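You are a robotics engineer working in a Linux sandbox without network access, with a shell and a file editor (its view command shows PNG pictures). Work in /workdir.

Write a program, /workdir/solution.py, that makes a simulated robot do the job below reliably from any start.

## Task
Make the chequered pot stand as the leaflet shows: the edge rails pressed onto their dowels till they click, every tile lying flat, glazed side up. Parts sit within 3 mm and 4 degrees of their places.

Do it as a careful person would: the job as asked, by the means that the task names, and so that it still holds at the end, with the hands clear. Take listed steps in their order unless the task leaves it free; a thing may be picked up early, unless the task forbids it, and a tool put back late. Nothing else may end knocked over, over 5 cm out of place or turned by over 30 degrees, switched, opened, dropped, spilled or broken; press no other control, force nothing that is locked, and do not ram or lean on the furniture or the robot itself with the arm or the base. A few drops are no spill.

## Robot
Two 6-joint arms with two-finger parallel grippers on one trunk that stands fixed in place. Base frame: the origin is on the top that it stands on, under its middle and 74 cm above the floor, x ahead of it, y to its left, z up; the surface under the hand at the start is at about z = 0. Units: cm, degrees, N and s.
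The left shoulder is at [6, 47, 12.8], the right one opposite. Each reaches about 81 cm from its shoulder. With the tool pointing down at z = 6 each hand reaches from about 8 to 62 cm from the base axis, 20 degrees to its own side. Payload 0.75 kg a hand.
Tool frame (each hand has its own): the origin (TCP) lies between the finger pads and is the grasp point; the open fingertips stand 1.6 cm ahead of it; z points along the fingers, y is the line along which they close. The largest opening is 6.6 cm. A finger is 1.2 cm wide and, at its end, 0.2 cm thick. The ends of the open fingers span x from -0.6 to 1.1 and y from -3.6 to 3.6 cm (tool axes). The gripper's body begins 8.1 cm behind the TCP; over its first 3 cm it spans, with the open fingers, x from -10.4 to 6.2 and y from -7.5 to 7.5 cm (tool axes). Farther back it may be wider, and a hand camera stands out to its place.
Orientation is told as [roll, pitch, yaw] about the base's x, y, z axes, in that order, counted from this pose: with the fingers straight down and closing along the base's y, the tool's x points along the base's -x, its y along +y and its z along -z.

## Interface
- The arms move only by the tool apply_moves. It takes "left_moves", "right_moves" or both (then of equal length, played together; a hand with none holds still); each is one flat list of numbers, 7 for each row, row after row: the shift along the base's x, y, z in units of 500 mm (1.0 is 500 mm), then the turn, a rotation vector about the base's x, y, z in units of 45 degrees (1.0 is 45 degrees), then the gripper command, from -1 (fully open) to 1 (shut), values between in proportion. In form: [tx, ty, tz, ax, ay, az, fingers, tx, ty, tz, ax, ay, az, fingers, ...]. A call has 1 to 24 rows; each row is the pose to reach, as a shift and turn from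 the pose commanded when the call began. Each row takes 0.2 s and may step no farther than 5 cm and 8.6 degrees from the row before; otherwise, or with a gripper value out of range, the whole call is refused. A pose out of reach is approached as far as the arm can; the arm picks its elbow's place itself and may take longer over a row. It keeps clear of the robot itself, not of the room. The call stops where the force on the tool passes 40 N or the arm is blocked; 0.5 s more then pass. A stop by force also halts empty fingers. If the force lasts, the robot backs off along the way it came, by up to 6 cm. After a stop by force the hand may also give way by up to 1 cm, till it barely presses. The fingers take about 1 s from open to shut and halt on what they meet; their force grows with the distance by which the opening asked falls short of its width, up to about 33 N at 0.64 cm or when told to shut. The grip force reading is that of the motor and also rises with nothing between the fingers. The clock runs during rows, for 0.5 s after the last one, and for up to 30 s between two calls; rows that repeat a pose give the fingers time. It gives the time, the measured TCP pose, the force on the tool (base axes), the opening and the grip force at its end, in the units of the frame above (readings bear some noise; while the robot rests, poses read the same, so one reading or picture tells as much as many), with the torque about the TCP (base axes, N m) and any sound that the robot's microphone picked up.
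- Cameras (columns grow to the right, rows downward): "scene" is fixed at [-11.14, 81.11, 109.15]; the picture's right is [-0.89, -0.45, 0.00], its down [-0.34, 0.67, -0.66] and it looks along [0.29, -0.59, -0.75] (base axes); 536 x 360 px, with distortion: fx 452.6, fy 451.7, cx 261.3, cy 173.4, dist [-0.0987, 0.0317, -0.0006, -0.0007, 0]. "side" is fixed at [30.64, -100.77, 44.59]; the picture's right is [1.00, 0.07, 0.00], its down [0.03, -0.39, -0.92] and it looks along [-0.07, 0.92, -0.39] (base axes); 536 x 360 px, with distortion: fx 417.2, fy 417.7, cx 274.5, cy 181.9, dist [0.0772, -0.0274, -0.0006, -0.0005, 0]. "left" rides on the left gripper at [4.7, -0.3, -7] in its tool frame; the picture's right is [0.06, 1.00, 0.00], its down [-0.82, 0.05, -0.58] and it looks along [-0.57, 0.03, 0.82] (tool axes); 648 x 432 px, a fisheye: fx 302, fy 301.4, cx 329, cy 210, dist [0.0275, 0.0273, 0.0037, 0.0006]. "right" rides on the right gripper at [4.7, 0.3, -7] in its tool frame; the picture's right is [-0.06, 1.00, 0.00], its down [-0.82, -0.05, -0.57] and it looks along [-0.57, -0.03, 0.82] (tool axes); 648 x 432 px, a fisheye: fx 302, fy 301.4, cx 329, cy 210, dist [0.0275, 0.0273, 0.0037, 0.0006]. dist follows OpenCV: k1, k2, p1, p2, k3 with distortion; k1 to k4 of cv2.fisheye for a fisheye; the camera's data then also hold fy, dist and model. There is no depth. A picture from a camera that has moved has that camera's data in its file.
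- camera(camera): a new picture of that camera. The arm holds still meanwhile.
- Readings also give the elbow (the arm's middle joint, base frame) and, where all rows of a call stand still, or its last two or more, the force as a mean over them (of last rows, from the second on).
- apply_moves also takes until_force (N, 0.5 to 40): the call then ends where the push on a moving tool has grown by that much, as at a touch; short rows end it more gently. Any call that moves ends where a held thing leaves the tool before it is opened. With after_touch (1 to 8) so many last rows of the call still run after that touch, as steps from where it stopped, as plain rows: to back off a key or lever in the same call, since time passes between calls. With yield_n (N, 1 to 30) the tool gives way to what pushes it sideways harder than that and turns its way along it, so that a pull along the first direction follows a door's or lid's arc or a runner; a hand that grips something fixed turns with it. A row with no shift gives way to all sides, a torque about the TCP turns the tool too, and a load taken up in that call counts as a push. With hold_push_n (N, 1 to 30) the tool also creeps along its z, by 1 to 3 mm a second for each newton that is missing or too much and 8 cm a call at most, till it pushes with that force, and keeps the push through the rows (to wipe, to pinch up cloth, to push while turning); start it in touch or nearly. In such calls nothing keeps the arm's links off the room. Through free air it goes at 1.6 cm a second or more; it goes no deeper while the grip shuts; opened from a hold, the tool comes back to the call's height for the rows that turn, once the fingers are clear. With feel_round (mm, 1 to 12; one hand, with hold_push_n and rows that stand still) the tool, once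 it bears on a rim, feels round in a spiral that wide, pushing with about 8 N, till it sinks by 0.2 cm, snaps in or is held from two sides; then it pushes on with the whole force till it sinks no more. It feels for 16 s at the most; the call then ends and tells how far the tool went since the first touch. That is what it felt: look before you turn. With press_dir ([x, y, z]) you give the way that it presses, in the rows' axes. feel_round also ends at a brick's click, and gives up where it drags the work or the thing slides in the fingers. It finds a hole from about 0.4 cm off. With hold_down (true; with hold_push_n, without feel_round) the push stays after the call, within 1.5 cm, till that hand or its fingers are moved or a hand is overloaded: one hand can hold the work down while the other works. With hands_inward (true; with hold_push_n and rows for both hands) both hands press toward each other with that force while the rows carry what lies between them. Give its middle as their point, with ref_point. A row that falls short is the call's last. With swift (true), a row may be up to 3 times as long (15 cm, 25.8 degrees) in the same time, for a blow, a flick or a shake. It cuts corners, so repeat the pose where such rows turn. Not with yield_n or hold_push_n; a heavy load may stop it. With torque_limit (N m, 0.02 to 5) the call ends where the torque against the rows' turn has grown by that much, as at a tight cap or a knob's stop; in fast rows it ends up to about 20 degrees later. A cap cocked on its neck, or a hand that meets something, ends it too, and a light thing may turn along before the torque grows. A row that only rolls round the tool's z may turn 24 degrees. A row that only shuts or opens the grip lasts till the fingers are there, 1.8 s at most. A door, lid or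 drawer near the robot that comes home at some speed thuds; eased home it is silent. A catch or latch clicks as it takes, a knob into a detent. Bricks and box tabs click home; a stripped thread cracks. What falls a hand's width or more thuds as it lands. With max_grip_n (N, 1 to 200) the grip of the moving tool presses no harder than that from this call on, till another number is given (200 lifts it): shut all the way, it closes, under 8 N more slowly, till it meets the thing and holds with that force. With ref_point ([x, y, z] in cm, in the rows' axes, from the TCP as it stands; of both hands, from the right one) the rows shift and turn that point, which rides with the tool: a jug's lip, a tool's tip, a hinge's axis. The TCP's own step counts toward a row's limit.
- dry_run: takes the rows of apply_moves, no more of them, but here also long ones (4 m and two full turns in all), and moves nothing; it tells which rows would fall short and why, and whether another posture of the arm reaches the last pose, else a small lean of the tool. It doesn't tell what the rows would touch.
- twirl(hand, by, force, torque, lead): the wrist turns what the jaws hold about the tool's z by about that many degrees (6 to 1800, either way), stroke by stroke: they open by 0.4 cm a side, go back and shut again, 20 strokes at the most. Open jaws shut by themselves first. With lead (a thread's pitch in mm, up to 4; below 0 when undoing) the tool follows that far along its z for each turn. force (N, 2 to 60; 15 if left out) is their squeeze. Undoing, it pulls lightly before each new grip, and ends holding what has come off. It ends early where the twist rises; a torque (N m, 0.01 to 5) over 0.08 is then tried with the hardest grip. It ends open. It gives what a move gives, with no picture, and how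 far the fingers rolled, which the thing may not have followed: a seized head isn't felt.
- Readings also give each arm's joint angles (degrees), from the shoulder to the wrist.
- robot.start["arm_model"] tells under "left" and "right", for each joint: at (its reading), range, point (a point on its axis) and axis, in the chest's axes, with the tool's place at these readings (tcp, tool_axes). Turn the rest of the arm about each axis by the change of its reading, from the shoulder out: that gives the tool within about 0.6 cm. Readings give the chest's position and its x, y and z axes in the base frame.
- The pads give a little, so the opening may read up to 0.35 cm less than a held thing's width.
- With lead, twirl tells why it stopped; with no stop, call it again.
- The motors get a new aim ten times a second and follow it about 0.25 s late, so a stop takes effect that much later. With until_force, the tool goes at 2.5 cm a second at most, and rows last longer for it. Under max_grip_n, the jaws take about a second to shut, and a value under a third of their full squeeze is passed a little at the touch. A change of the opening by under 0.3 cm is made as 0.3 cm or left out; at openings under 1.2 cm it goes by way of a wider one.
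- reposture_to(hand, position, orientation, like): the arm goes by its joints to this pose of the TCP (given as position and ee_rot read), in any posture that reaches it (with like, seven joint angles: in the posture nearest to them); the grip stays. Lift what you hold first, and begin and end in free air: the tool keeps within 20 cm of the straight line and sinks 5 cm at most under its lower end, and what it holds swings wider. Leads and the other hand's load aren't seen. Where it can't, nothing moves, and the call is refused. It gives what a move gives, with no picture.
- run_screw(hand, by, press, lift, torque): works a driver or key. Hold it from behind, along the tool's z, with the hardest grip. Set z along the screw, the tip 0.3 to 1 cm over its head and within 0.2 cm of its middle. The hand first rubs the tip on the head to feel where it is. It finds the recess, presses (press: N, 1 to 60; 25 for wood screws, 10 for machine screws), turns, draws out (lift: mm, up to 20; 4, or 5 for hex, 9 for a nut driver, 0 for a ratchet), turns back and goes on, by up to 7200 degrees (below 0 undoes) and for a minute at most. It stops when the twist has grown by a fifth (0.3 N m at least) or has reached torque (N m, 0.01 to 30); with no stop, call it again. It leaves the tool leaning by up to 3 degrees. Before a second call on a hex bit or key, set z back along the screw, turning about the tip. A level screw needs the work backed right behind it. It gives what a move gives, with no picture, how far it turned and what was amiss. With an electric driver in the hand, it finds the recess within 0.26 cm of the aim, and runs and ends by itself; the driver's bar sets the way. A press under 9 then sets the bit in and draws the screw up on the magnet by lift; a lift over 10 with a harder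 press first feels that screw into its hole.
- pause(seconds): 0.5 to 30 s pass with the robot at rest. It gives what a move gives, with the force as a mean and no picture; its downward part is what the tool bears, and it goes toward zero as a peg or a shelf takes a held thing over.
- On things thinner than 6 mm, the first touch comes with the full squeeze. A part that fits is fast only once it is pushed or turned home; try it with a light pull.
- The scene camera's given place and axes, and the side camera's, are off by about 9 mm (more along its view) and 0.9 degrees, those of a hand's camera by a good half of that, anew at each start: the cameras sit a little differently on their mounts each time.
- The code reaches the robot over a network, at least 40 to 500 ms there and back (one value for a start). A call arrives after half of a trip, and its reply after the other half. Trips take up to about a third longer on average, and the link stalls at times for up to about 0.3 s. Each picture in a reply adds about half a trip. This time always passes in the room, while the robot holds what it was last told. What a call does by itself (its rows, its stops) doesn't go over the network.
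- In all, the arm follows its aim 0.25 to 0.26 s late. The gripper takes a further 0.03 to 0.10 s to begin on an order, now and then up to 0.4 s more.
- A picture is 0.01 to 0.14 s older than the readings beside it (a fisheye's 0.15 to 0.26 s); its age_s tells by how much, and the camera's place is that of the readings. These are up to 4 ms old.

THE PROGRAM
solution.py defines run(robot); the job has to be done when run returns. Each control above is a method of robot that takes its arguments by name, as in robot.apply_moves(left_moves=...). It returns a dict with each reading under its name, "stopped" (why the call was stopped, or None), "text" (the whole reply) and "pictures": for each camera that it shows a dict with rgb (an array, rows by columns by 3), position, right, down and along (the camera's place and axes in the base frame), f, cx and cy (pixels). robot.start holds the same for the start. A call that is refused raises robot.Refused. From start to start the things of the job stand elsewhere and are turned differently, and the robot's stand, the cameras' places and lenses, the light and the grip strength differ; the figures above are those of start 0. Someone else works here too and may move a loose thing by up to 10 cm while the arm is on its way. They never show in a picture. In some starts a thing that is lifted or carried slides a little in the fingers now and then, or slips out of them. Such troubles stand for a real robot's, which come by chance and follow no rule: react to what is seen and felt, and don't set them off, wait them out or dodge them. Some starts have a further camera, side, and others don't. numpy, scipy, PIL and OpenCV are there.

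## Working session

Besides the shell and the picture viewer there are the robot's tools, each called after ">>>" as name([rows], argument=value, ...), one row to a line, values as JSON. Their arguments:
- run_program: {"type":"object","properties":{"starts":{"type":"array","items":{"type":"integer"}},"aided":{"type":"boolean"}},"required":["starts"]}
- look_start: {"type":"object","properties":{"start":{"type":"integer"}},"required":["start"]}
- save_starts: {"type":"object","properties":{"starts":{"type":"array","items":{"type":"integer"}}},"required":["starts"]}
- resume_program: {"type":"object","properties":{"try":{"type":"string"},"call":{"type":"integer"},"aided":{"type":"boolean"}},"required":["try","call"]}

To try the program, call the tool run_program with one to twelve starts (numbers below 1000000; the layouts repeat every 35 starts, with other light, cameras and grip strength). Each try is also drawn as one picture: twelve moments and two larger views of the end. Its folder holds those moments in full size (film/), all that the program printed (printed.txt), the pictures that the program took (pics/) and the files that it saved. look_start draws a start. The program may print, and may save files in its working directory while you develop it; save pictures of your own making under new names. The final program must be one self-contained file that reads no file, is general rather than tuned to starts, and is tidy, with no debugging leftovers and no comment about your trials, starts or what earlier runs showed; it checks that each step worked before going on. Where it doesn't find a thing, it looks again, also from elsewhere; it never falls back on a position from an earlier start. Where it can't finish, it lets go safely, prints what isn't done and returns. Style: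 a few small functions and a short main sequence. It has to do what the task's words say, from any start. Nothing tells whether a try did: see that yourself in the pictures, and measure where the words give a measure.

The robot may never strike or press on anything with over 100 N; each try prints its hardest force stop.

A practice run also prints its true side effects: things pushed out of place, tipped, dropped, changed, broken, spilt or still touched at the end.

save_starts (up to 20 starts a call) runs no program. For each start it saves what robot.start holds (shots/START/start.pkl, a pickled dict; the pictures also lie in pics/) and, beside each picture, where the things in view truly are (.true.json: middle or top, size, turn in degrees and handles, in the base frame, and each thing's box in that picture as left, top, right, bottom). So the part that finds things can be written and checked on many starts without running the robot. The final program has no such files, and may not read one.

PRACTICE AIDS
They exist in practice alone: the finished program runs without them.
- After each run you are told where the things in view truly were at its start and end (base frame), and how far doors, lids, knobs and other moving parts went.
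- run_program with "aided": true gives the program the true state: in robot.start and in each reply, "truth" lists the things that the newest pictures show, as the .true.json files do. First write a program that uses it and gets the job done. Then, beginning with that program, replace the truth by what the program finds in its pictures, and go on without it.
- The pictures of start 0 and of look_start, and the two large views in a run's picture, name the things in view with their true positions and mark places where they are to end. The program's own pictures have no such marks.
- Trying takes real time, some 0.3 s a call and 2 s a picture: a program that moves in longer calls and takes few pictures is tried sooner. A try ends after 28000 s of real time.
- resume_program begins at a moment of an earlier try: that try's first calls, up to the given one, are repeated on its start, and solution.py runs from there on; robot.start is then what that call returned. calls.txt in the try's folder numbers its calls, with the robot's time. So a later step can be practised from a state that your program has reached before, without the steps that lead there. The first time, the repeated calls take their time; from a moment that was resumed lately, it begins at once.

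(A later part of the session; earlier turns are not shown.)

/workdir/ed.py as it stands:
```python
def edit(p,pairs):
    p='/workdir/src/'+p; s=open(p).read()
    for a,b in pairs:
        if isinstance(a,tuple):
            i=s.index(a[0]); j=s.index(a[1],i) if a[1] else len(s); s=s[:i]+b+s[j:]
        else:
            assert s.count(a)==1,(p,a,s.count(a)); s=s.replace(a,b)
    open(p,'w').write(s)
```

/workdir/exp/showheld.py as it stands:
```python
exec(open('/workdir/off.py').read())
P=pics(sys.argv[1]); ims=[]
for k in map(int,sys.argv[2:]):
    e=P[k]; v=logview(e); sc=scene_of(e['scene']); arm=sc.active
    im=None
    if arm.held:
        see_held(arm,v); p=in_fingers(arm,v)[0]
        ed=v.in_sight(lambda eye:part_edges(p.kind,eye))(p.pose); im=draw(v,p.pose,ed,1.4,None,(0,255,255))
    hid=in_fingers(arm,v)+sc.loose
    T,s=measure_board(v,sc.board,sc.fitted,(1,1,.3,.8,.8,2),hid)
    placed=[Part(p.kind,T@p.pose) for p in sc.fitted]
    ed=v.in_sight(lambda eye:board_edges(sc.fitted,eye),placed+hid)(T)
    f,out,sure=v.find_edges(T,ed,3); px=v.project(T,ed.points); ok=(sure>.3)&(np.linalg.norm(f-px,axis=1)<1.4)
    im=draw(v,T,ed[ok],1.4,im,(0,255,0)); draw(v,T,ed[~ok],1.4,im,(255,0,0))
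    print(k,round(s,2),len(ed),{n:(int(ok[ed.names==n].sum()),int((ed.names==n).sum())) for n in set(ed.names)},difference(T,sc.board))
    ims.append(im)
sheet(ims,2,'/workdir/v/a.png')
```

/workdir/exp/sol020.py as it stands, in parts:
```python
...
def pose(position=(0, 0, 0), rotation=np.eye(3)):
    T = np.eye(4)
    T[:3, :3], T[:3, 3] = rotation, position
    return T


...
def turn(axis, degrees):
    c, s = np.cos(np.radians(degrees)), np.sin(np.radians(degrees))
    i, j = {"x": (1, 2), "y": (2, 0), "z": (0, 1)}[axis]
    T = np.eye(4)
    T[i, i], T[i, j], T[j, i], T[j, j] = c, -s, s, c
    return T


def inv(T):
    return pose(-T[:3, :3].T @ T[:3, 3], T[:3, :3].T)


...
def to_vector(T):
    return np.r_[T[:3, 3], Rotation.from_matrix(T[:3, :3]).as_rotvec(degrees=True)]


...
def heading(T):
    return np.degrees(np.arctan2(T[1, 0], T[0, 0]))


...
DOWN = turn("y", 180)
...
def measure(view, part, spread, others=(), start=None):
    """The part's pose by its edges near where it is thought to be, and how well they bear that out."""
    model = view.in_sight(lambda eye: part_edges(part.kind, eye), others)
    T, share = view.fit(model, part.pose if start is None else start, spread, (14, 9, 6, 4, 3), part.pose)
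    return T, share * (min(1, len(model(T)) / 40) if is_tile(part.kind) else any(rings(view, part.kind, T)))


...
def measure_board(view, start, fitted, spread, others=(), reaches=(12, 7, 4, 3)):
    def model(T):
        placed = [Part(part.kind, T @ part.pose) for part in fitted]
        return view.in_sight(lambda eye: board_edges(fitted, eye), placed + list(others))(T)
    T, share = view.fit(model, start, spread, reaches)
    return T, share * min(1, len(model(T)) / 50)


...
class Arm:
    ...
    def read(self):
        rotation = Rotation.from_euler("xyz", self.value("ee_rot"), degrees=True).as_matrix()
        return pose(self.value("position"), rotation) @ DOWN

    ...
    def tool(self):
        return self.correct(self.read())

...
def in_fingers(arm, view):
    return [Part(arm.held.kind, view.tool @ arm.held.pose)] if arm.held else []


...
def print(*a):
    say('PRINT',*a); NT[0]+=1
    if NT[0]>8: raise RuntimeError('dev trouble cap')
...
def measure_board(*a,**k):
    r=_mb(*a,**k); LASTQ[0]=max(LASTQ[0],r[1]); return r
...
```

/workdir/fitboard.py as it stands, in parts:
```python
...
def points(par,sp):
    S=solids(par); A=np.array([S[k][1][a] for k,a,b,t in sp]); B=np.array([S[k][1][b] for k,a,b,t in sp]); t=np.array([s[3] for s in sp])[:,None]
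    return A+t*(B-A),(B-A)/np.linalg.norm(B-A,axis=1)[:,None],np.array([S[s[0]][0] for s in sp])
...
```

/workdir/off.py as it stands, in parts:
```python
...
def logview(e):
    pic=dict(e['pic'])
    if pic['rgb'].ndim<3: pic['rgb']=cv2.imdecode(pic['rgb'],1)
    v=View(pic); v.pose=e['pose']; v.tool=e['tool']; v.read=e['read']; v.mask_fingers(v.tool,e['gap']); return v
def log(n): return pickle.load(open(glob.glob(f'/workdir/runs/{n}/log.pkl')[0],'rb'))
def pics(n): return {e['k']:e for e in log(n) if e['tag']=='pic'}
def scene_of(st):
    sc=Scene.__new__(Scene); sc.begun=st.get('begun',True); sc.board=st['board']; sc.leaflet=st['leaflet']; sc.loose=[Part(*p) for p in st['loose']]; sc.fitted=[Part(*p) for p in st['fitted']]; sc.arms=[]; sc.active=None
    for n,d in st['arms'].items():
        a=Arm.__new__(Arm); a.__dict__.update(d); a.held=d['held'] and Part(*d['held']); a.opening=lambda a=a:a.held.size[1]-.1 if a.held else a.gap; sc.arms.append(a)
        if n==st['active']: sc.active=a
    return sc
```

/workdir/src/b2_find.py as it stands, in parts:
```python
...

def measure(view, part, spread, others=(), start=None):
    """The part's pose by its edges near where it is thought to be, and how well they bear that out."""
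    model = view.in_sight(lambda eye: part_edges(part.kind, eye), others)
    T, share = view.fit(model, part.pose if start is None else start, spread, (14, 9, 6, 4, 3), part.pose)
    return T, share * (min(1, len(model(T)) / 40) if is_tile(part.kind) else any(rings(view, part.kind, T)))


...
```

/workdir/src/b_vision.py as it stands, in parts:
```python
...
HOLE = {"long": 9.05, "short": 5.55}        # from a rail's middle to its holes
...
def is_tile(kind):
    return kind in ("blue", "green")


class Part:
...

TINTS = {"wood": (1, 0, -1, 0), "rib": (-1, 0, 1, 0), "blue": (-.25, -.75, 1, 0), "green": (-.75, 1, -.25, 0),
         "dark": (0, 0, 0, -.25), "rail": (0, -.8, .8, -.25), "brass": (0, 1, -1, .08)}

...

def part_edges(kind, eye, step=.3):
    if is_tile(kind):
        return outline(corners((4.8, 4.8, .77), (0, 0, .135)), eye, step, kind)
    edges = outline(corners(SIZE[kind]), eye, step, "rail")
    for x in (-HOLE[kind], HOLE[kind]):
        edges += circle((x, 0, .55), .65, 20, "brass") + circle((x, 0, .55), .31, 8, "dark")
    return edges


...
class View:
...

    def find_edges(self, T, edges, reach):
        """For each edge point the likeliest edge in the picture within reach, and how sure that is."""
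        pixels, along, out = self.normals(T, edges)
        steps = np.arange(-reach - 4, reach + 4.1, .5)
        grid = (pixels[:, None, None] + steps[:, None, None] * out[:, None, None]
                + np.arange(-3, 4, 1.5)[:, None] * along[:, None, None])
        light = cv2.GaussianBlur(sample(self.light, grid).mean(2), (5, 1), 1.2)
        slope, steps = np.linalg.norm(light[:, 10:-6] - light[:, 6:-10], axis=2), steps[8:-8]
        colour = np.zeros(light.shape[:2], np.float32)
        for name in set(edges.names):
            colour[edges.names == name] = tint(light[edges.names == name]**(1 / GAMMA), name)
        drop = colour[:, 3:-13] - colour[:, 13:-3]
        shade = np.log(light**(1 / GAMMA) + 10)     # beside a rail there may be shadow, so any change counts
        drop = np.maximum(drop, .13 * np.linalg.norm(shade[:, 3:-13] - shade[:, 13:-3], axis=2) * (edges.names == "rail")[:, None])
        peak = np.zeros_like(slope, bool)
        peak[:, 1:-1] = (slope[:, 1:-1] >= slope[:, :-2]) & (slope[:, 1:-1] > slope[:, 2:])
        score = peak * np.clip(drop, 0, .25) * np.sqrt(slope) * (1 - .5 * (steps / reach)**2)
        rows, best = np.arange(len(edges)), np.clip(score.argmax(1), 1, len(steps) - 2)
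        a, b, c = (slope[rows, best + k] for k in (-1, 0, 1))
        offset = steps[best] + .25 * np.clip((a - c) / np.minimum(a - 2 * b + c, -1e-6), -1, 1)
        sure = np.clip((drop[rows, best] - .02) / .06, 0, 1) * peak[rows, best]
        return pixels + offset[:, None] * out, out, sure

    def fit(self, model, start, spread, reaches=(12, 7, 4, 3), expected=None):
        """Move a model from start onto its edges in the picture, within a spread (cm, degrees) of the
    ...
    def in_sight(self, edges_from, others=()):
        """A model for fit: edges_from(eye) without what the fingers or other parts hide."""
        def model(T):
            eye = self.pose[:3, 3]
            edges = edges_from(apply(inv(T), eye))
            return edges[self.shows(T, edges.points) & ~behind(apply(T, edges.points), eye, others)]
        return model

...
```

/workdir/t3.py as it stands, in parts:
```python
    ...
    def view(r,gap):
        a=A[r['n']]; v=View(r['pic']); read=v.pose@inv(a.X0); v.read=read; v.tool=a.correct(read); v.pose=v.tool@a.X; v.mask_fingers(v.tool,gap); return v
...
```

```bash
cd /workdir; sed -i 's/"rib": (-1, 0, 1, 0)/"rib": (-2.2, 2.3, -.1, 0)/' src/b_vision.py; cat > /tmp/b.py <<'E'
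exec(open('/workdir/off.py').read())
P=pics('020_start0')
for k in list(range(75,99)):
    e=P[k]; v=logview(e); sc=scene_of(e['scene']); arm=sc.active
    tr=[t for t in e['truth'] if 'rail' in t['name']]
    if not arm.held: continue
    p=in_fingers(arm,v)[0]
    T,s=measure(v,p,(.6,.002,.5,.7,6,.7))
    B,sb=measure_board(v,sc.board,sc.fitted,(1,1,.3,.8,.8,2),[p])
    print(k,e['call'],round(s,2),'hand',to_vector(inv(v.tool)@T@DOWN@turn('y',20)),'was',to_vector(arm.held.pose@DOWN@turn('y',20))[[0,2,4,5]],'| on board',round(sb,2),(inv(B)@T)[:3,3],round((heading(inv(B)@T)+90)%180-90,2))
    print('       ',[(t['centre'],t['yaw'],t['tilt']) for t in tr])
E
python3 /tmp/b.py
```

```text
75 269 0.82 hand [ 0.38 -0.04  1.13  0.49  3.35 -0.37] was [ 0.44  1.46  0.03 -0.02] | on board 0.93 [-0.02  2.28  3.61] -89.38
        [([46.0, -5.2, 3.4], -91.0, 0), ([28.2, -4.9, 3.4], -91.0, 0), ([37.1, -2.8, 6.2], 179.0, 2), ([36.9, -16.6, 3.4], 89.0, 0)]
76 271 0.91 hand [ 0.15  0.02  1.38  0.27  1.57 -0.12] was [0.27 1.42 0.78 0.17] | on board 0.9 [ 0.06 11.01  5.36] 0.45
        [([46.0, -5.2, 3.4], -91.0, 0), ([28.2, -4.9, 3.4], -91.0, 0), ([37.1, 5.9, 8.2], 90.0, 3), ([36.9, -16.6, 3.4], 89.0, 0)]
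77 274 0.87 hand [0.27 0.01 1.4  0.48 1.01 0.12] was [0.26 1.4  0.83 0.05] | on board 0.96 [-0.02 11.52  2.48] -0.04
        [([46.0, -5.2, 3.4], -91.0, 0), ([28.2, -4.9, 3.4], -91.0, 0), ([37.1, 6.4, 5.2], 89.0, 0), ([36.9, -16.6, 3.4], 89.0, 0)]
78 311 0.71 hand [ 0.47 -0.08  0.96  0.07  5.91 -0.66] was [ 0.56  0.99  3.7  -0.62] | on board 0.96 [-0.32 11.56  4.01] -0.03
        [([46.0, -5.6, 3.4], -91.0, 0), ([28.2, -5.1, 3.4], -91.0, 0), ([37.1, 6.3, 6.4], 88.0, 2), ([36.8, -16.9, 3.4], 88.0, 0)]
79 314 0.81 hand [ 0.58 -0.14  0.66 -0.29 13.39 -1.46] was [ 0.68  0.69  7.71 -1.18] | on board 0.97 [-0.02 11.51  2.32] 0.64
        [([46.0, -5.6, 3.4], -91.0, 0), ([28.2, -5.1, 3.4], -91.0, 0), ([37.4, 6.2, 4.3], 88.0, 1), ([36.8, -16.9, 3.4], 88.0, 0)]
83 362 0.95 hand [ 0.41 -0.    1.51  0.12  0.44  0.15] was [0.53 1.47 0.57 0.24] | on board 0.96 [-4.86  3.09  2.9 ] 89.69
        [([45.6, -5.4, 3.4], -91.0, 0), ([27.8, -5.1, 3.5], -91.0, 0), ([31.8, -2.1, 5.7], 179.0, 3), ([36.5, -16.7, 3.4], 89.0, 0)]
84 365 0.9 hand [0.36 0.   1.54 0.18 0.19 0.24] was [0.4  1.53 0.32 0.21] | on board 0.83 [-0.07 11.26  2.98] -2.07
        [([45.6, -5.4, 3.4], -91.0, 0), ([27.8, -5.1, 3.5], -91.0, 0), ([36.9, 6.0, 5.8], -93.0, 5), ([36.5, -16.7, 3.4], 89.0, 0)]
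85 368 0.86 hand [ 0.35 -0.    1.52  0.18  0.12  0.23] was [0.38 1.53 0.29 0.22] | on board 0.73 [ 0.15 11.51  2.33] -0.17
        [([45.6, -5.4, 3.4], -91.0, 0), ([27.8, -5.1, 3.5], -91.0, 0), ([37.1, 6.3, 5.2], -91.0, 2), ([36.5, -16.7, 3.4], 89.0, 0)]
86 400 0.96 hand [ 0.39 -0.    1.48  0.26  1.81 -0.18] was [0.38 1.53 0.29 0.21] | on board 0.72 [-0.16 11.54  4.06] 1.03
        [([45.7, -5.3, 3.4], -91.0, 0), ([27.9, -4.8, 3.5], -92.0, 0), ([36.9, 6.5, 6.9], -90.0, 0), ([36.5, -16.5, 3.4], 88.0, 0)]
87 403 0.91 hand [ 0.38 -0.    1.47  0.14  1.74 -0.23] was [ 0.39  1.47  1.91 -0.24] | on board 0.78 [ 0.15 11.57  2.34] 0.0
        [([45.7, -5.3, 3.4], -91.0, 0), ([27.9, -4.8, 3.5], -92.0, 0), ([37.3, 6.5, 5.2], -91.0, 1), ([36.5, -16.5, 3.4], 88.0, 0)]
88 438 0.91 hand [ 0.41 -0.    1.4   0.63  3.98 -1.38] was [ 0.38  1.46  1.85 -0.24] | on board 0.77 [-0.05 11.72  4.16] 2.18
        [([45.6, -5.3, 3.4], -92.0, 0), ([27.8, -4.5, 3.5], -93.0, 0), ([37.2, 6.8, 7.0], -90.0, 1), ([36.2, -16.4, 3.4], 87.0, 0)]
89 441 0.97 hand [ 0.36  0.    1.4   0.22  4.27 -1.5 ] was [ 0.38  1.4   4.11 -1.54] | on board 0.82 [ 0.09 11.55  2.47] -0.01
        [([45.6, -5.3, 3.4], -92.0, 0), ([27.8, -4.5, 3.5], -93.0, 0), ([37.5, 6.6, 5.3], -93.0, 1), ([36.2, -16.4, 3.4], 87.0, 0)]
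90 475 0.95 hand [ 0.35  0.    1.35  0.27  6.69 -1.39] was [ 0.38  1.4   4.13 -1.49] | on board 0.82 [-0.15 11.57  3.97] 1.01
        [([45.6, -5.3, 3.4], -94.0, 0), ([27.8, -4.1, 3.5], -94.0, 0), ([37.4, 6.8, 6.9], -93.0, 1), ([35.9, -16.1, 3.4], 86.0, 0)]
91 478 0.96 hand [ 0.35  0.    1.35  0.28  6.68 -1.32] was [ 0.35  1.35  6.67 -1.36] | on board 0.8 [ 0.07 11.53  2.43] 0.26
        [([45.6, -5.3, 3.4], -94.0, 0), ([27.8, -4.1, 3.5], -94.0, 0), ([37.6, 6.8, 5.3], -94.0, 1), ([35.9, -16.1, 3.4], 86.0, 0)]
95 528 0.97 hand [ 0.19 -0.01  1.57  0.38 10.25  0.01] was [ 0.34  1.52  9.91 -0.08] | on board 0.82 [-4.79  1.99  3.22] -89.05
        [([45.5, -5.3, 3.4], -95.0, 0), ([27.8, -3.7, 3.5], -95.0, 0), ([32.0, -2.2, 6.1], 176.0, 2), ([35.6, -15.9, 3.4], 85.0, 0)]
96 530 0.98 hand [ 0.13 -0.    1.64  0.66  9.88  0.06] was [ 0.16  1.61 10.05  0.11] | on board 0.9 [-0.17 10.92  4.93] 1.51
        [([45.5, -5.3, 3.4], -95.0, 0), ([27.8, -3.7, 3.5], -95.0, 0), ([37.3, 6.4, 7.6], 86.0, 2), ([35.6, -15.9, 3.4], 85.0, 0)]
97 533 0.84 hand [ 0.16 -0.    1.63  0.58  9.82  0.06] was [0.15 1.62 9.99 0.04] | on board 0.97 [-0.   11.49  2.34] 0.19
        [([45.5, -5.3, 3.4], -95.0, 0), ([27.8, -3.7, 3.5], -95.0, 0), ([37.5, 7.0, 5.1], 85.0, 1), ([35.6, -15.9, 3.4], 85.0, 0)]
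```

```bash
cd /workdir; cat > /tmp/b.py <<'E'
exec(open('/workdir/off.py').read())
L=log('020_start0')
for e in L:
    if 338<e['call']<354:
        if e['tag']=='play':
            n=e['n']; print(e['call'],e['where'][-16:],e['rows'],'tool',e['tool'][:3,3],'aim',e['aim'][:3,3],'F',e['reply'][n+'_force'],e['reply'][n+'_opening'],e['reply'].get('heard'))
        elif e['tag']=='pic': print(e['call'],'pic',e['k'],[(t['centre'],t['yaw'],t['tilt']) for t in e['truth'] if 'rail' in t['name']])
E
python3 /tmp/b.py; python3 exp/showheld.py 020_start0 75 79 84 85
```

```text
339 sink>sink 2 tool [38.72  6.14  4.45] aim [38.38  7.03  0.72] F [-5.0, 6.3, 20.0] 1.62 None
340 sink>sink 2 tool [38.72  6.13  4.45] aim [38.51  6.82  0.7 ] F [-8.2, 9.9, 20.7] 1.62 None
341 sink>sink 2 tool [38.73  6.12  4.45] aim [38.45  6.61  0.69] F [-9.7, 13.2, 21.3] 1.62 None
342 sink>sink 2 tool [38.74  6.11  4.46] aim [38.38  6.41  0.68] F [-12.6, 18.2, 22.8] 1.61 None
343 sink>sink 2 tool [38.75  6.07  4.45] aim [38.31  6.22  0.67] F [-12.9, 18.3, 22.9] 1.61 None
344 sink>sink 2 tool [38.81  5.97  4.43] aim [38.88  6.28  4.13] F [3.3, -4.3, 2.6] 1.61 None
345 recover 2 tool [38.82  5.98  4.43] aim [38.93  6.22  4.64] F [2.0, -2.7, -1.5] 1.6 None
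346 recover>put_down 22 tool [31.85 -2.83  8.91] aim [31.88 -2.71  9.07] F [5.1, -9.0, 2.3] 1.6 None
347 recover>put_down 12 tool [32.39 -1.7   4.47] aim [31.67 -1.23  0.59] F [3.6, 0.0, 29.1] 1.62 None
348 recover>put_down 12 tool [32.48 -2.06  4.49] aim [31.49 -1.52  0.13] F [-0.7, 10.1, 26.7] 1.62 None
349 put_down>release 2 tool [32.48 -2.06  4.49] aim [31.66 -1.83  1.78] F [1.9, 5.3, 16.9] 1.62 None
350 put_down>release 1 tool [32.5  -2.2   4.51] aim [31.66 -1.83  1.78] F [2.3, 3.1, 14.4] 3.71 None
351 put_down>release 3 tool [32.37 -2.26  4.53] aim [31.89 -2.25  4.51] F [7.5, -7.9, 1.9] 3.79 None
352 recover 14 tool [37.96  5.9  19.1 ] aim [37.95  6.3  18.23] F [-0.7, 0.4, 1.0] 6.59 pop
353 pic 80 [([45.6, -5.4, 3.4], -91.0, 0), ([27.8, -5.1, 3.5], -91.0, 0), ([32.0, -2.2, 3.8], 179.0, 0), ([36.5, -16.7, 3.4], 89.0, 0)]
75 0.93 100 {np.str_('rail'): (27, 27), np.str_('rib'): (59, 67), np.str_('wood'): (6, 6)} [-0.04 -0.09  0.07 -0.2  -0.11 -0.14]
79 0.97 85 {np.str_('rail'): (4, 4), np.str_('rib'): (78, 81)} [-0.03 -0.03 -0.06  0.19 -0.48 -0.05]
84 0.83 123 {np.str_('dark'): (6, 8), np.str_('rail'): (3, 3), np.str_('rib'): (73, 82), np.str_('wood'): (10, 10), np.str_('brass'): (10, 20)} [-0.22  0.18  0.03  0.23  0.51  0.92]
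85 0.73 90 {np.str_('dark'): (4, 8), np.str_('rail'): (7, 7), np.str_('rib'): (44, 55), np.str_('brass'): (10, 20)} [-0.02  0.05  0.08  0.17  0.3  -0.  ]
```

View /workdir/v/a.png

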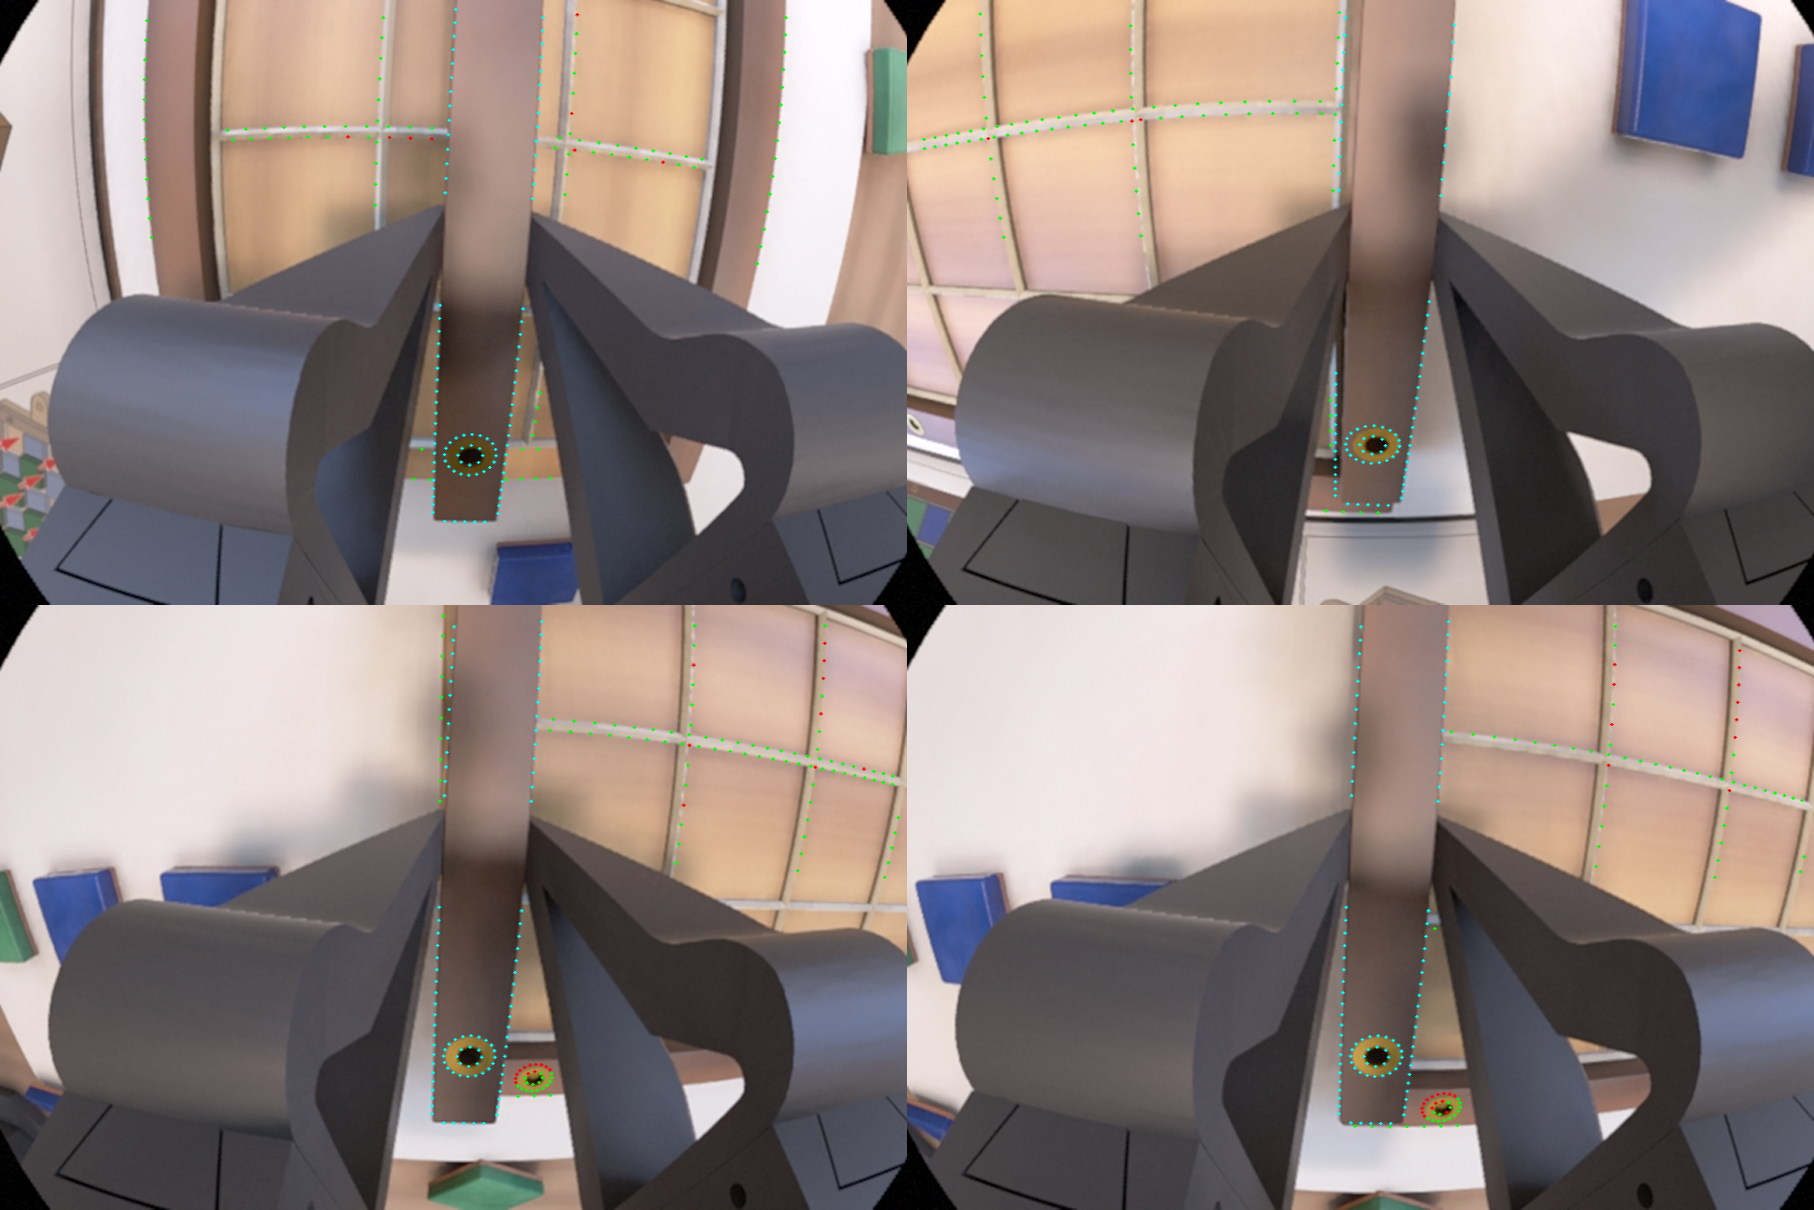

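```bash
cd /workdir; python3 - <<'E'
from ed import edit
edit('b_vision.py',[
('def find_edges(self, T, edges, reach):','def find_edges(self, T, edges, reach):'),
('''        drop = np.maximum(drop, .13 * np.linalg.norm(shade[:, 3:-13] - shade[:, 13:-3], axis=2) * (edges.names == "rail")[:, None])
''','''        change = .13 * np.linalg.norm(shade[:, 3:-13] - shade[:, 13:-3], axis=2)
        drop = np.maximum(drop, change * np.isin(edges.names, ("rail", "top"))[:, None])
'''),
('''        score = peak * np.clip(drop, 0, .25) * np.sqrt(slope) * (1 - .5 * (steps / reach)**2)
''','''        sure = peak * np.clip((drop - .02) / .06, 0, 1)
        score = np.where((edges.names == "top")[:, None], sure * np.cumprod(1 - .95 * sure, 1) / (1 - .95 * sure),
                         peak * np.clip(drop, 0, .25) * np.sqrt(slope) * (1 - .5 * (steps / reach)**2))
'''),
('''        sure = np.clip((drop[rows, best] - .02) / .06, 0, 1) * peak[rows, best]
        return pixels + offset[:, None] * out, out, sure
''','''        return pixels + offset[:, None] * out, out, sure[rows, best]
'''),
('''"""For each edge point the likeliest edge in the picture within reach, and how sure that is."""''',
 '''"""For each edge point the likeliest edge in the picture within reach, and how sure that is.
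        For a held rail's top that is the first one from the inside, as ribs run close beside it."""'''),
('"rail": (0, -.8, .8, -.25),','"rail": (0, -.8, .8, -.25), "top": (0, -.8, .8, -.25),'),
('''def part_edges(kind, eye, step=.3):''','''def part_edges(kind, eye, step=.3, held=False):'''),
('''step, "rail")
''','''step, "top" if held else "rail")
    if held:
        edges = edges[abs(abs(edges.points[:, 0]) - HOLE[kind]) > .8]
''')])
edit('b2_find.py',[('def measure(view, part, spread, others=(), start=None):','def measure(view, part, spread, others=(), start=None, held=False):'),
('''    model = view.in_sight(lambda eye: part_edges(part.kind, eye), others)
    T, share = view.fit(model, part.pose if''','''    model = view.in_sight(lambda eye: part_edges(part.kind, eye, held=held), others)
    T, share = view.fit(model, part.pose if''')])
E
cat > /tmp/b.py <<'E'
exec(open('/workdir/off.py').read())
B=[]
for run in sys.argv[1:]:
  for e in log(run):
    if e['tag']=='play' and e['where'].endswith('settle'): B.append(e['bias'])
    if e['tag']!='pic' or not e['held']: continue
    v=logview(e); kind=e['held'][0]
    if e['where'].endswith('pick_up'): H=e['held'][1]; first=True
    else: first=False
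    p=Part(kind,v.tool@H)
    T,s=measure(v,p,(.6,.02,.5,3,6,3) if first else (.6,.005,.5,1.5,6,1.5),held=True)
    s0=v.share(p.pose,v.in_sight(lambda eye:part_edges(kind,eye,held=True))(p.pose))
    d=to_vector(inv(p.pose)@T)
    ch=first or s0<s-.1
    if not is_tile(kind) or (not first and (ch or abs(d[4])>1)): print(run[-1],e['k'],kind,'FIRST' if first else '     ',round(s0,2),round(s,2),d,'*' if ch else '')
    if ch: H=inv(v.tool)@T
B=np.array(B); print(np.percentile(B,(0,2,50,98,100),axis=0))
E
python3 /tmp/b.py 020_start0 020_start2 020_start4
```

```text
0 22 long FIRST 0.28 0.81 [ 0.2   0.01  0.26 -0.55  2.68  0.41] *
0 23 long       0.92 0.89 [ 0.14 -0.    0.    0.17  0.73  0.16] 
0 24 long       0.96 0.95 [-0.2  -0.    0.06  1.21 -0.65 -0.12] 
0 28 long FIRST 0.11 0.65 [ 0.13  0.01  0.46 -1.37  2.54  0.77] *
0 29 long       0.6 0.62 [ 0.09 -0.   -0.2  -0.11 -0.04  0.46] 
0 30 long       0.6 0.68 [-0.01 -0.   -0.26 -0.07 -1.84  0.11] 
0 34 short FIRST 0.15 0.45 [ 0.09 -0.   -0.05  0.51  0.51 -1.49] *
0 35 short       0.41 0.45 [ 0.06 -0.   -0.15  0.03 -0.67 -0.07] 
0 36 short       0.37 0.41 [ 0.25 -0.   -0.25  0.17  1.47 -0.36] 
0 40 short FIRST 0.21 0.54 [ 0.1   0.01  0.4  -2.17  4.44  1.15] *
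0 41 short       0.55 0.64 [ 0.06  0.    0.03 -0.09  2.9   0.15] 
0 42 short       0.66 0.72 [ 0.02  0.    0.07 -0.06  1.33 -0.22] 
0 43 short       0.57 0.63 [ 0.02  0.    0.04 -0.12  1.03 -0.22] 
0 44 short       0.55 0.63 [ 0.03  0.    0.05 -0.18  1.35 -0.24] 
0 45 short       0.59 0.63 [ 0.03  0.    0.06 -0.21  1.11 -0.27] 
0 46 short       0.55 0.63 [ 0.03  0.    0.04 -0.16  0.85 -0.27] 
0 47 short       0.52 0.62 [ 0.05  0.    0.05 -0.18  1.47 -0.26] 
0 48 short       0.66 0.72 [ 0.04  0.    0.05 -0.34  1.03 -0.29] 
0 49 short       0.55 0.65 [ 0.04  0.    0.03 -0.16  0.74 -0.29] 
0 50 short       0.51 0.59 [ 0.05  0.    0.05 -0.16  1.31 -0.26] 
0 51 short       0.67 0.73 [ 0.06  0.    0.04 -0.32  1.17 -0.27] 
0 52 short       0.52 0.62 [ 0.06  0.    0.03 -0.17  0.95 -0.27] *
0 53 short       0.64 0.6 [ 0.01  0.    0.01 -0.1   0.47 -0.01] 
0 54 short       0.71 0.69 [ 0.02  0.   -0.05 -0.25 -0.13  0.17] 
0 55 short       0.64 0.63 [ 0.02  0.   -0.06 -0.06 -0.29  0.16] 
0 56 short       0.6 0.61 [ 0.01  0.   -0.08 -0.01 -0.89  0.03] 
0 57 short       0.64 0.74 [ 0.04  0.   -0.24 -0.09 -2.34  0.43] 
0 58 short       0.5 0.56 [ 0.05 -0.   -0.25  0.12 -2.31  0.46] 
0 62 short FIRST 0.22 0.69 [-0.09  0.01  0.47  0.    2.15  0.18] *
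0 63 short       0.79 0.87 [ 0.04  0.   -0.06 -0.61 -0.19  0.1 ] 
0 64 short       0.74 0.82 [ 0.13  0.   -0.04 -0.3   2.2   0.45] 
0 65 short       0.72 0.79 [ 0.07  0.   -0.1  -0.78 -0.34  0.28] 
0 66 short       0.74 0.78 [ 0.06  0.   -0.08 -0.63 -0.21  0.29] 
0 67 short       0.69 0.74 [ 0.08  0.   -0.05 -0.75  0.11  0.27] 
0 68 short       0.77 0.82 [ 0.04  0.   -0.11 -0.89 -0.71  0.24] 
0 69 short       0.6 0.75 [ 0.16 -0.   -0.11  0.07  1.99  0.76] *
0 70 short       0.66 0.83 [-0.15  0.    0.49 -0.63  2.88 -0.28] *
0 71 short       0.64 0.85 [ 0.16  0.   -0.47 -0.   -3.09  0.21] *
0 75 short FIRST 0.31 0.79 [0.08 0.01 0.27 0.83 2.27 0.19] *
0 76 short       0.65 0.72 [ 0.08  0.   -0.04 -0.52  0.08  0.07] 
0 77 short       0.69 0.82 [ 0.13  0.   -0.04 -0.53  0.91  0.21] *
0 78 short       0.68 0.76 [-0.02  0.   -0.01 -0.15  0.24 -0.32] 
0 79 short       0.24 0.79 [ 0.08  0.   -0.01 -0.01  6.71  0.1 ] *
0 83 short FIRST 0.89 0.9 [ 0.1   0.   -0.09 -0.5  -0.25  0.12] *
0 84 short       0.9 0.9 [ 0.03  0.   -0.03 -0.02 -0.06 -0.02] 
0 85 short       0.86 0.84 [ 0.04 -0.   -0.02 -0.01 -0.53 -0.06] 
0 86 short       0.79 0.95 [ 0.03 -0.    0.04  0.35  1.58  0.43] *
0 87 short       0.92 0.89 [ 0.01 -0.    0.    0.16 -0.16 -0.02] 
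0 88 short       0.3 0.96 [ 0.02 -0.    0.07  0.06  2.22  1.27] *
0 89 short       0.97 0.98 [ 0.03  0.   -0.    0.08  0.18 -0.05] 
0 90 short       0.6 0.96 [ 0.05 -0.    0.04  0.01  2.59 -0.15] *
0 91 short       0.99 0.97 [-0.   -0.    0.    0.1  -0.02 -0.06] 
0 95 short FIRST 0.88 0.93 [ 0.14  0.   -0.08 -0.34  0.26 -0.01] *
0 96 short       0.96 0.97 [ 0.02  0.   -0.05 -0.63 -0.29  0.03] 
0 97 short       0.8 0.83 [ 0.02  0.   -0.03 -0.12 -0.08  0.09] 
0 122 blue       0.06 1.0 [ 0.03  0.   -0.35  0.1  -4.01  0.04] *
0 139 blue       0.28 0.52 [-0.06  0.    0.03 -0.31 -0.58 -0.29] *
0 151 green       0.53 0.74 [-0.06 -0.   -0.27  0.33 -2.72  0.32] *
0 152 green       0.66 0.77 [-0.   -0.    0.11 -0.17 -1.31 -0.3 ] *
0 169 green       0.9 0.91 [-0.03  0.    0.04  0.15 -1.27  0.13] 
0 170 green       0.96 0.96 [-0.02  0.    0.03  0.09 -1.15  0.09] 
0 175 green       0.71 0.83 [ 0.01 -0.   -0.1  -0.16 -3.93  0.22] *
0 176 green       0.85 0.81 [-0.01 -0.    0.04 -0.37 -1.44 -0.08] 
2 22 long FIRST 0.21 0.53 [ 0.21 -0.01 -0.09  0.68 -0.04 -1.14] *
2 23 long       0.52 0.58 [ 0.21 -0.   -0.2   0.15 -0.38 -0.14] 
2 24 long       0.52 0.53 [ 0.19 -0.   -0.19  0.23 -0.44 -0.15] 
2 28 long FIRST 0.21 0.56 [-0.14  0.01  0.03 -1.46  0.18  0.81] *
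2 29 long       0.6 0.64 [ 0.13  0.    0.19 -0.34  2.53  0.17] 
2 30 long       0.64 0.65 [ 0.01  0.    0.05 -0.25  0.26 -0.06] 
2 37 short FIRST 0.53 1.0 [ 0.09 -0.02 -0.09  2.57  0.02 -0.09] *
2 38 short       0.9 0.86 [-0.03  0.    0.02 -0.14  0.22 -0.02] 
2 39 short       0.86 0.84 [ 0.09 -0.    0.01 -0.03  1.71 -0.22] 
2 43 short FIRST 0.9 1.0 [ 0.1  -0.   -0.1   0.27  0.06 -0.06] *
2 46 short FIRST 0.5 0.89 [-0.03 -0.02  0.04  4.    0.08 -0.38] *
2 47 short       0.84 0.87 [-0.   -0.    0.04  0.51  0.37  0.02] 
2 48 short       0.71 0.79 [-0.01 -0.    0.08  0.8   0.51 -0.01] 
2 54 blue       0.79 0.91 [-0.   -0.    0.1  -0.11  4.48 -0.04] *
2 60 blue       0.55 0.74 [-0.05 -0.    0.13 -0.03 -2.46  0.23] *
2 105 green       0.96 0.92 [-0.02  0.    0.04  0.02 -2.26 -0.07] 
2 111 green       0.83 0.81 [ 0.01  0.   -0.04 -0.08  1.02 -0.07] 
2 117 green       0.73 0.8 [-0.02  0.    0.13  0.22  2.01 -0.08] 
2 122 green       0.94 0.93 [ 0.   -0.    0.01  0.3   1.39  0.47] 
4 22 long FIRST 0.8 0.99 [ 0.01 -0.01  0.01  1.57 -0.5  -0.01] *
4 23 long       0.98 1.0 [ 0.06  0.    0.03 -0.07  0.38 -0.01] 
4 24 long       0.97 0.97 [-0.01 -0.    0.02  0.25  0.13  0.01] 
4 28 long FIRST 0.26 0.71 [-0.19  0.01  0.88 -2.05  4.63  0.89] *
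4 29 long       0.72 0.74 [ 0.24  0.    0.02 -0.24  1.25  0.17] 
4 30 long       0.69 0.7 [ 0.14  0.    0.04 -0.19  0.9   0.1 ] 
4 34 short FIRST 0.82 0.89 [ 0.07 -0.   -0.05  0.48 -0.31 -0.01] *
4 35 short       0.89 0.86 [ 0.    0.    0.02 -0.36  0.22 -0.03] 
4 36 short       0.76 0.76 [ 0.01  0.    0.03 -0.55  0.3  -0.  ] 
4 40 short FIRST 0.2 0.97 [ 0.12 -0.02  0.02  4.25  0.68 -0.11] *
4 43 short FIRST 0.23 0.7 [-0.02 -0.01  0.08  2.68  0.59 -0.97] *
4 44 short       0.62 0.75 [ 0.12 -0.    0.17  0.85  3.87 -0.04] *
4 45 short       0.75 0.75 [ 0.04 -0.    0.07  0.56  1.   -0.01] 
4 58 blue       0.83 0.83 [-0.    0.   -0.01 -0.13 -1.19  0.08] 
4 71 blue       0.98 1.0 [-0.   -0.    0.05  0.13  1.66  0.23] 
4 87 blue       0.64 0.74 [ 0.01  0.   -0.    0.03  1.2  -0.02] *
4 88 blue       0.79 0.79 [ 0.    0.    0.02  0.04  3.94 -0.03] 
4 106 green       0.93 0.93 [-0.    0.    0.   -0.1  -1.06  0.04] 
4 113 green       0.64 0.74 [ 0.    0.   -0.01  0.27 -3.67 -0.16] *
4 118 green       0.71 0.76 [ 0.01 -0.   -0.03 -0.12 -2.03  0.07] 
4 119 green       0.83 0.95 [-0.   -0.    0.03 -0.21 -2.59  0.04] *
[[-0.49 -1.16 -1.94 -1.94 -4.6  -2.26]
 [-0.45 -0.81 -1.72 -1.42 -4.51 -2.01]
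 [ 0.22  0.81 -0.07 -0.03 -0.41 -0.08]
 [ 0.84  3.12  3.56  2.24  0.97  1.69]
 [ 1.2   3.57  4.03  2.34  1.33  2.66]]
```

```bash
cd /workdir; ls; wc -l src/*.py
```

```text
__pycache__
ba.py
ba2.py
ba3.py
ba4.py
ba5.py
dow.py
ed.py
exp
fitboard.py
fitfinger.py
hid.py
hid2.py
jd.py
jd2.py
leaf.py
mk.sh
off.py
out.txt
pics
recs.pkl
recs2.pkl
recs3.pkl
recs4.pkl
recs5.pkl
runs
sh.py
shots
solution.py
src
st.py
st59.pkl
start0
straight.py
t1.py
t2.py
t3.py
tools.py
v
vis0.py
vis1.py
vt.py
  101 src/a_geometry.py
  125 src/b2_find.py
  278 src/b_vision.py
  133 src/c_arm.py
  249 src/d_scene.py
  190 src/e_pick.py
  157 src/f_fit.py
   59 src/g_main.py
 1292 total
```

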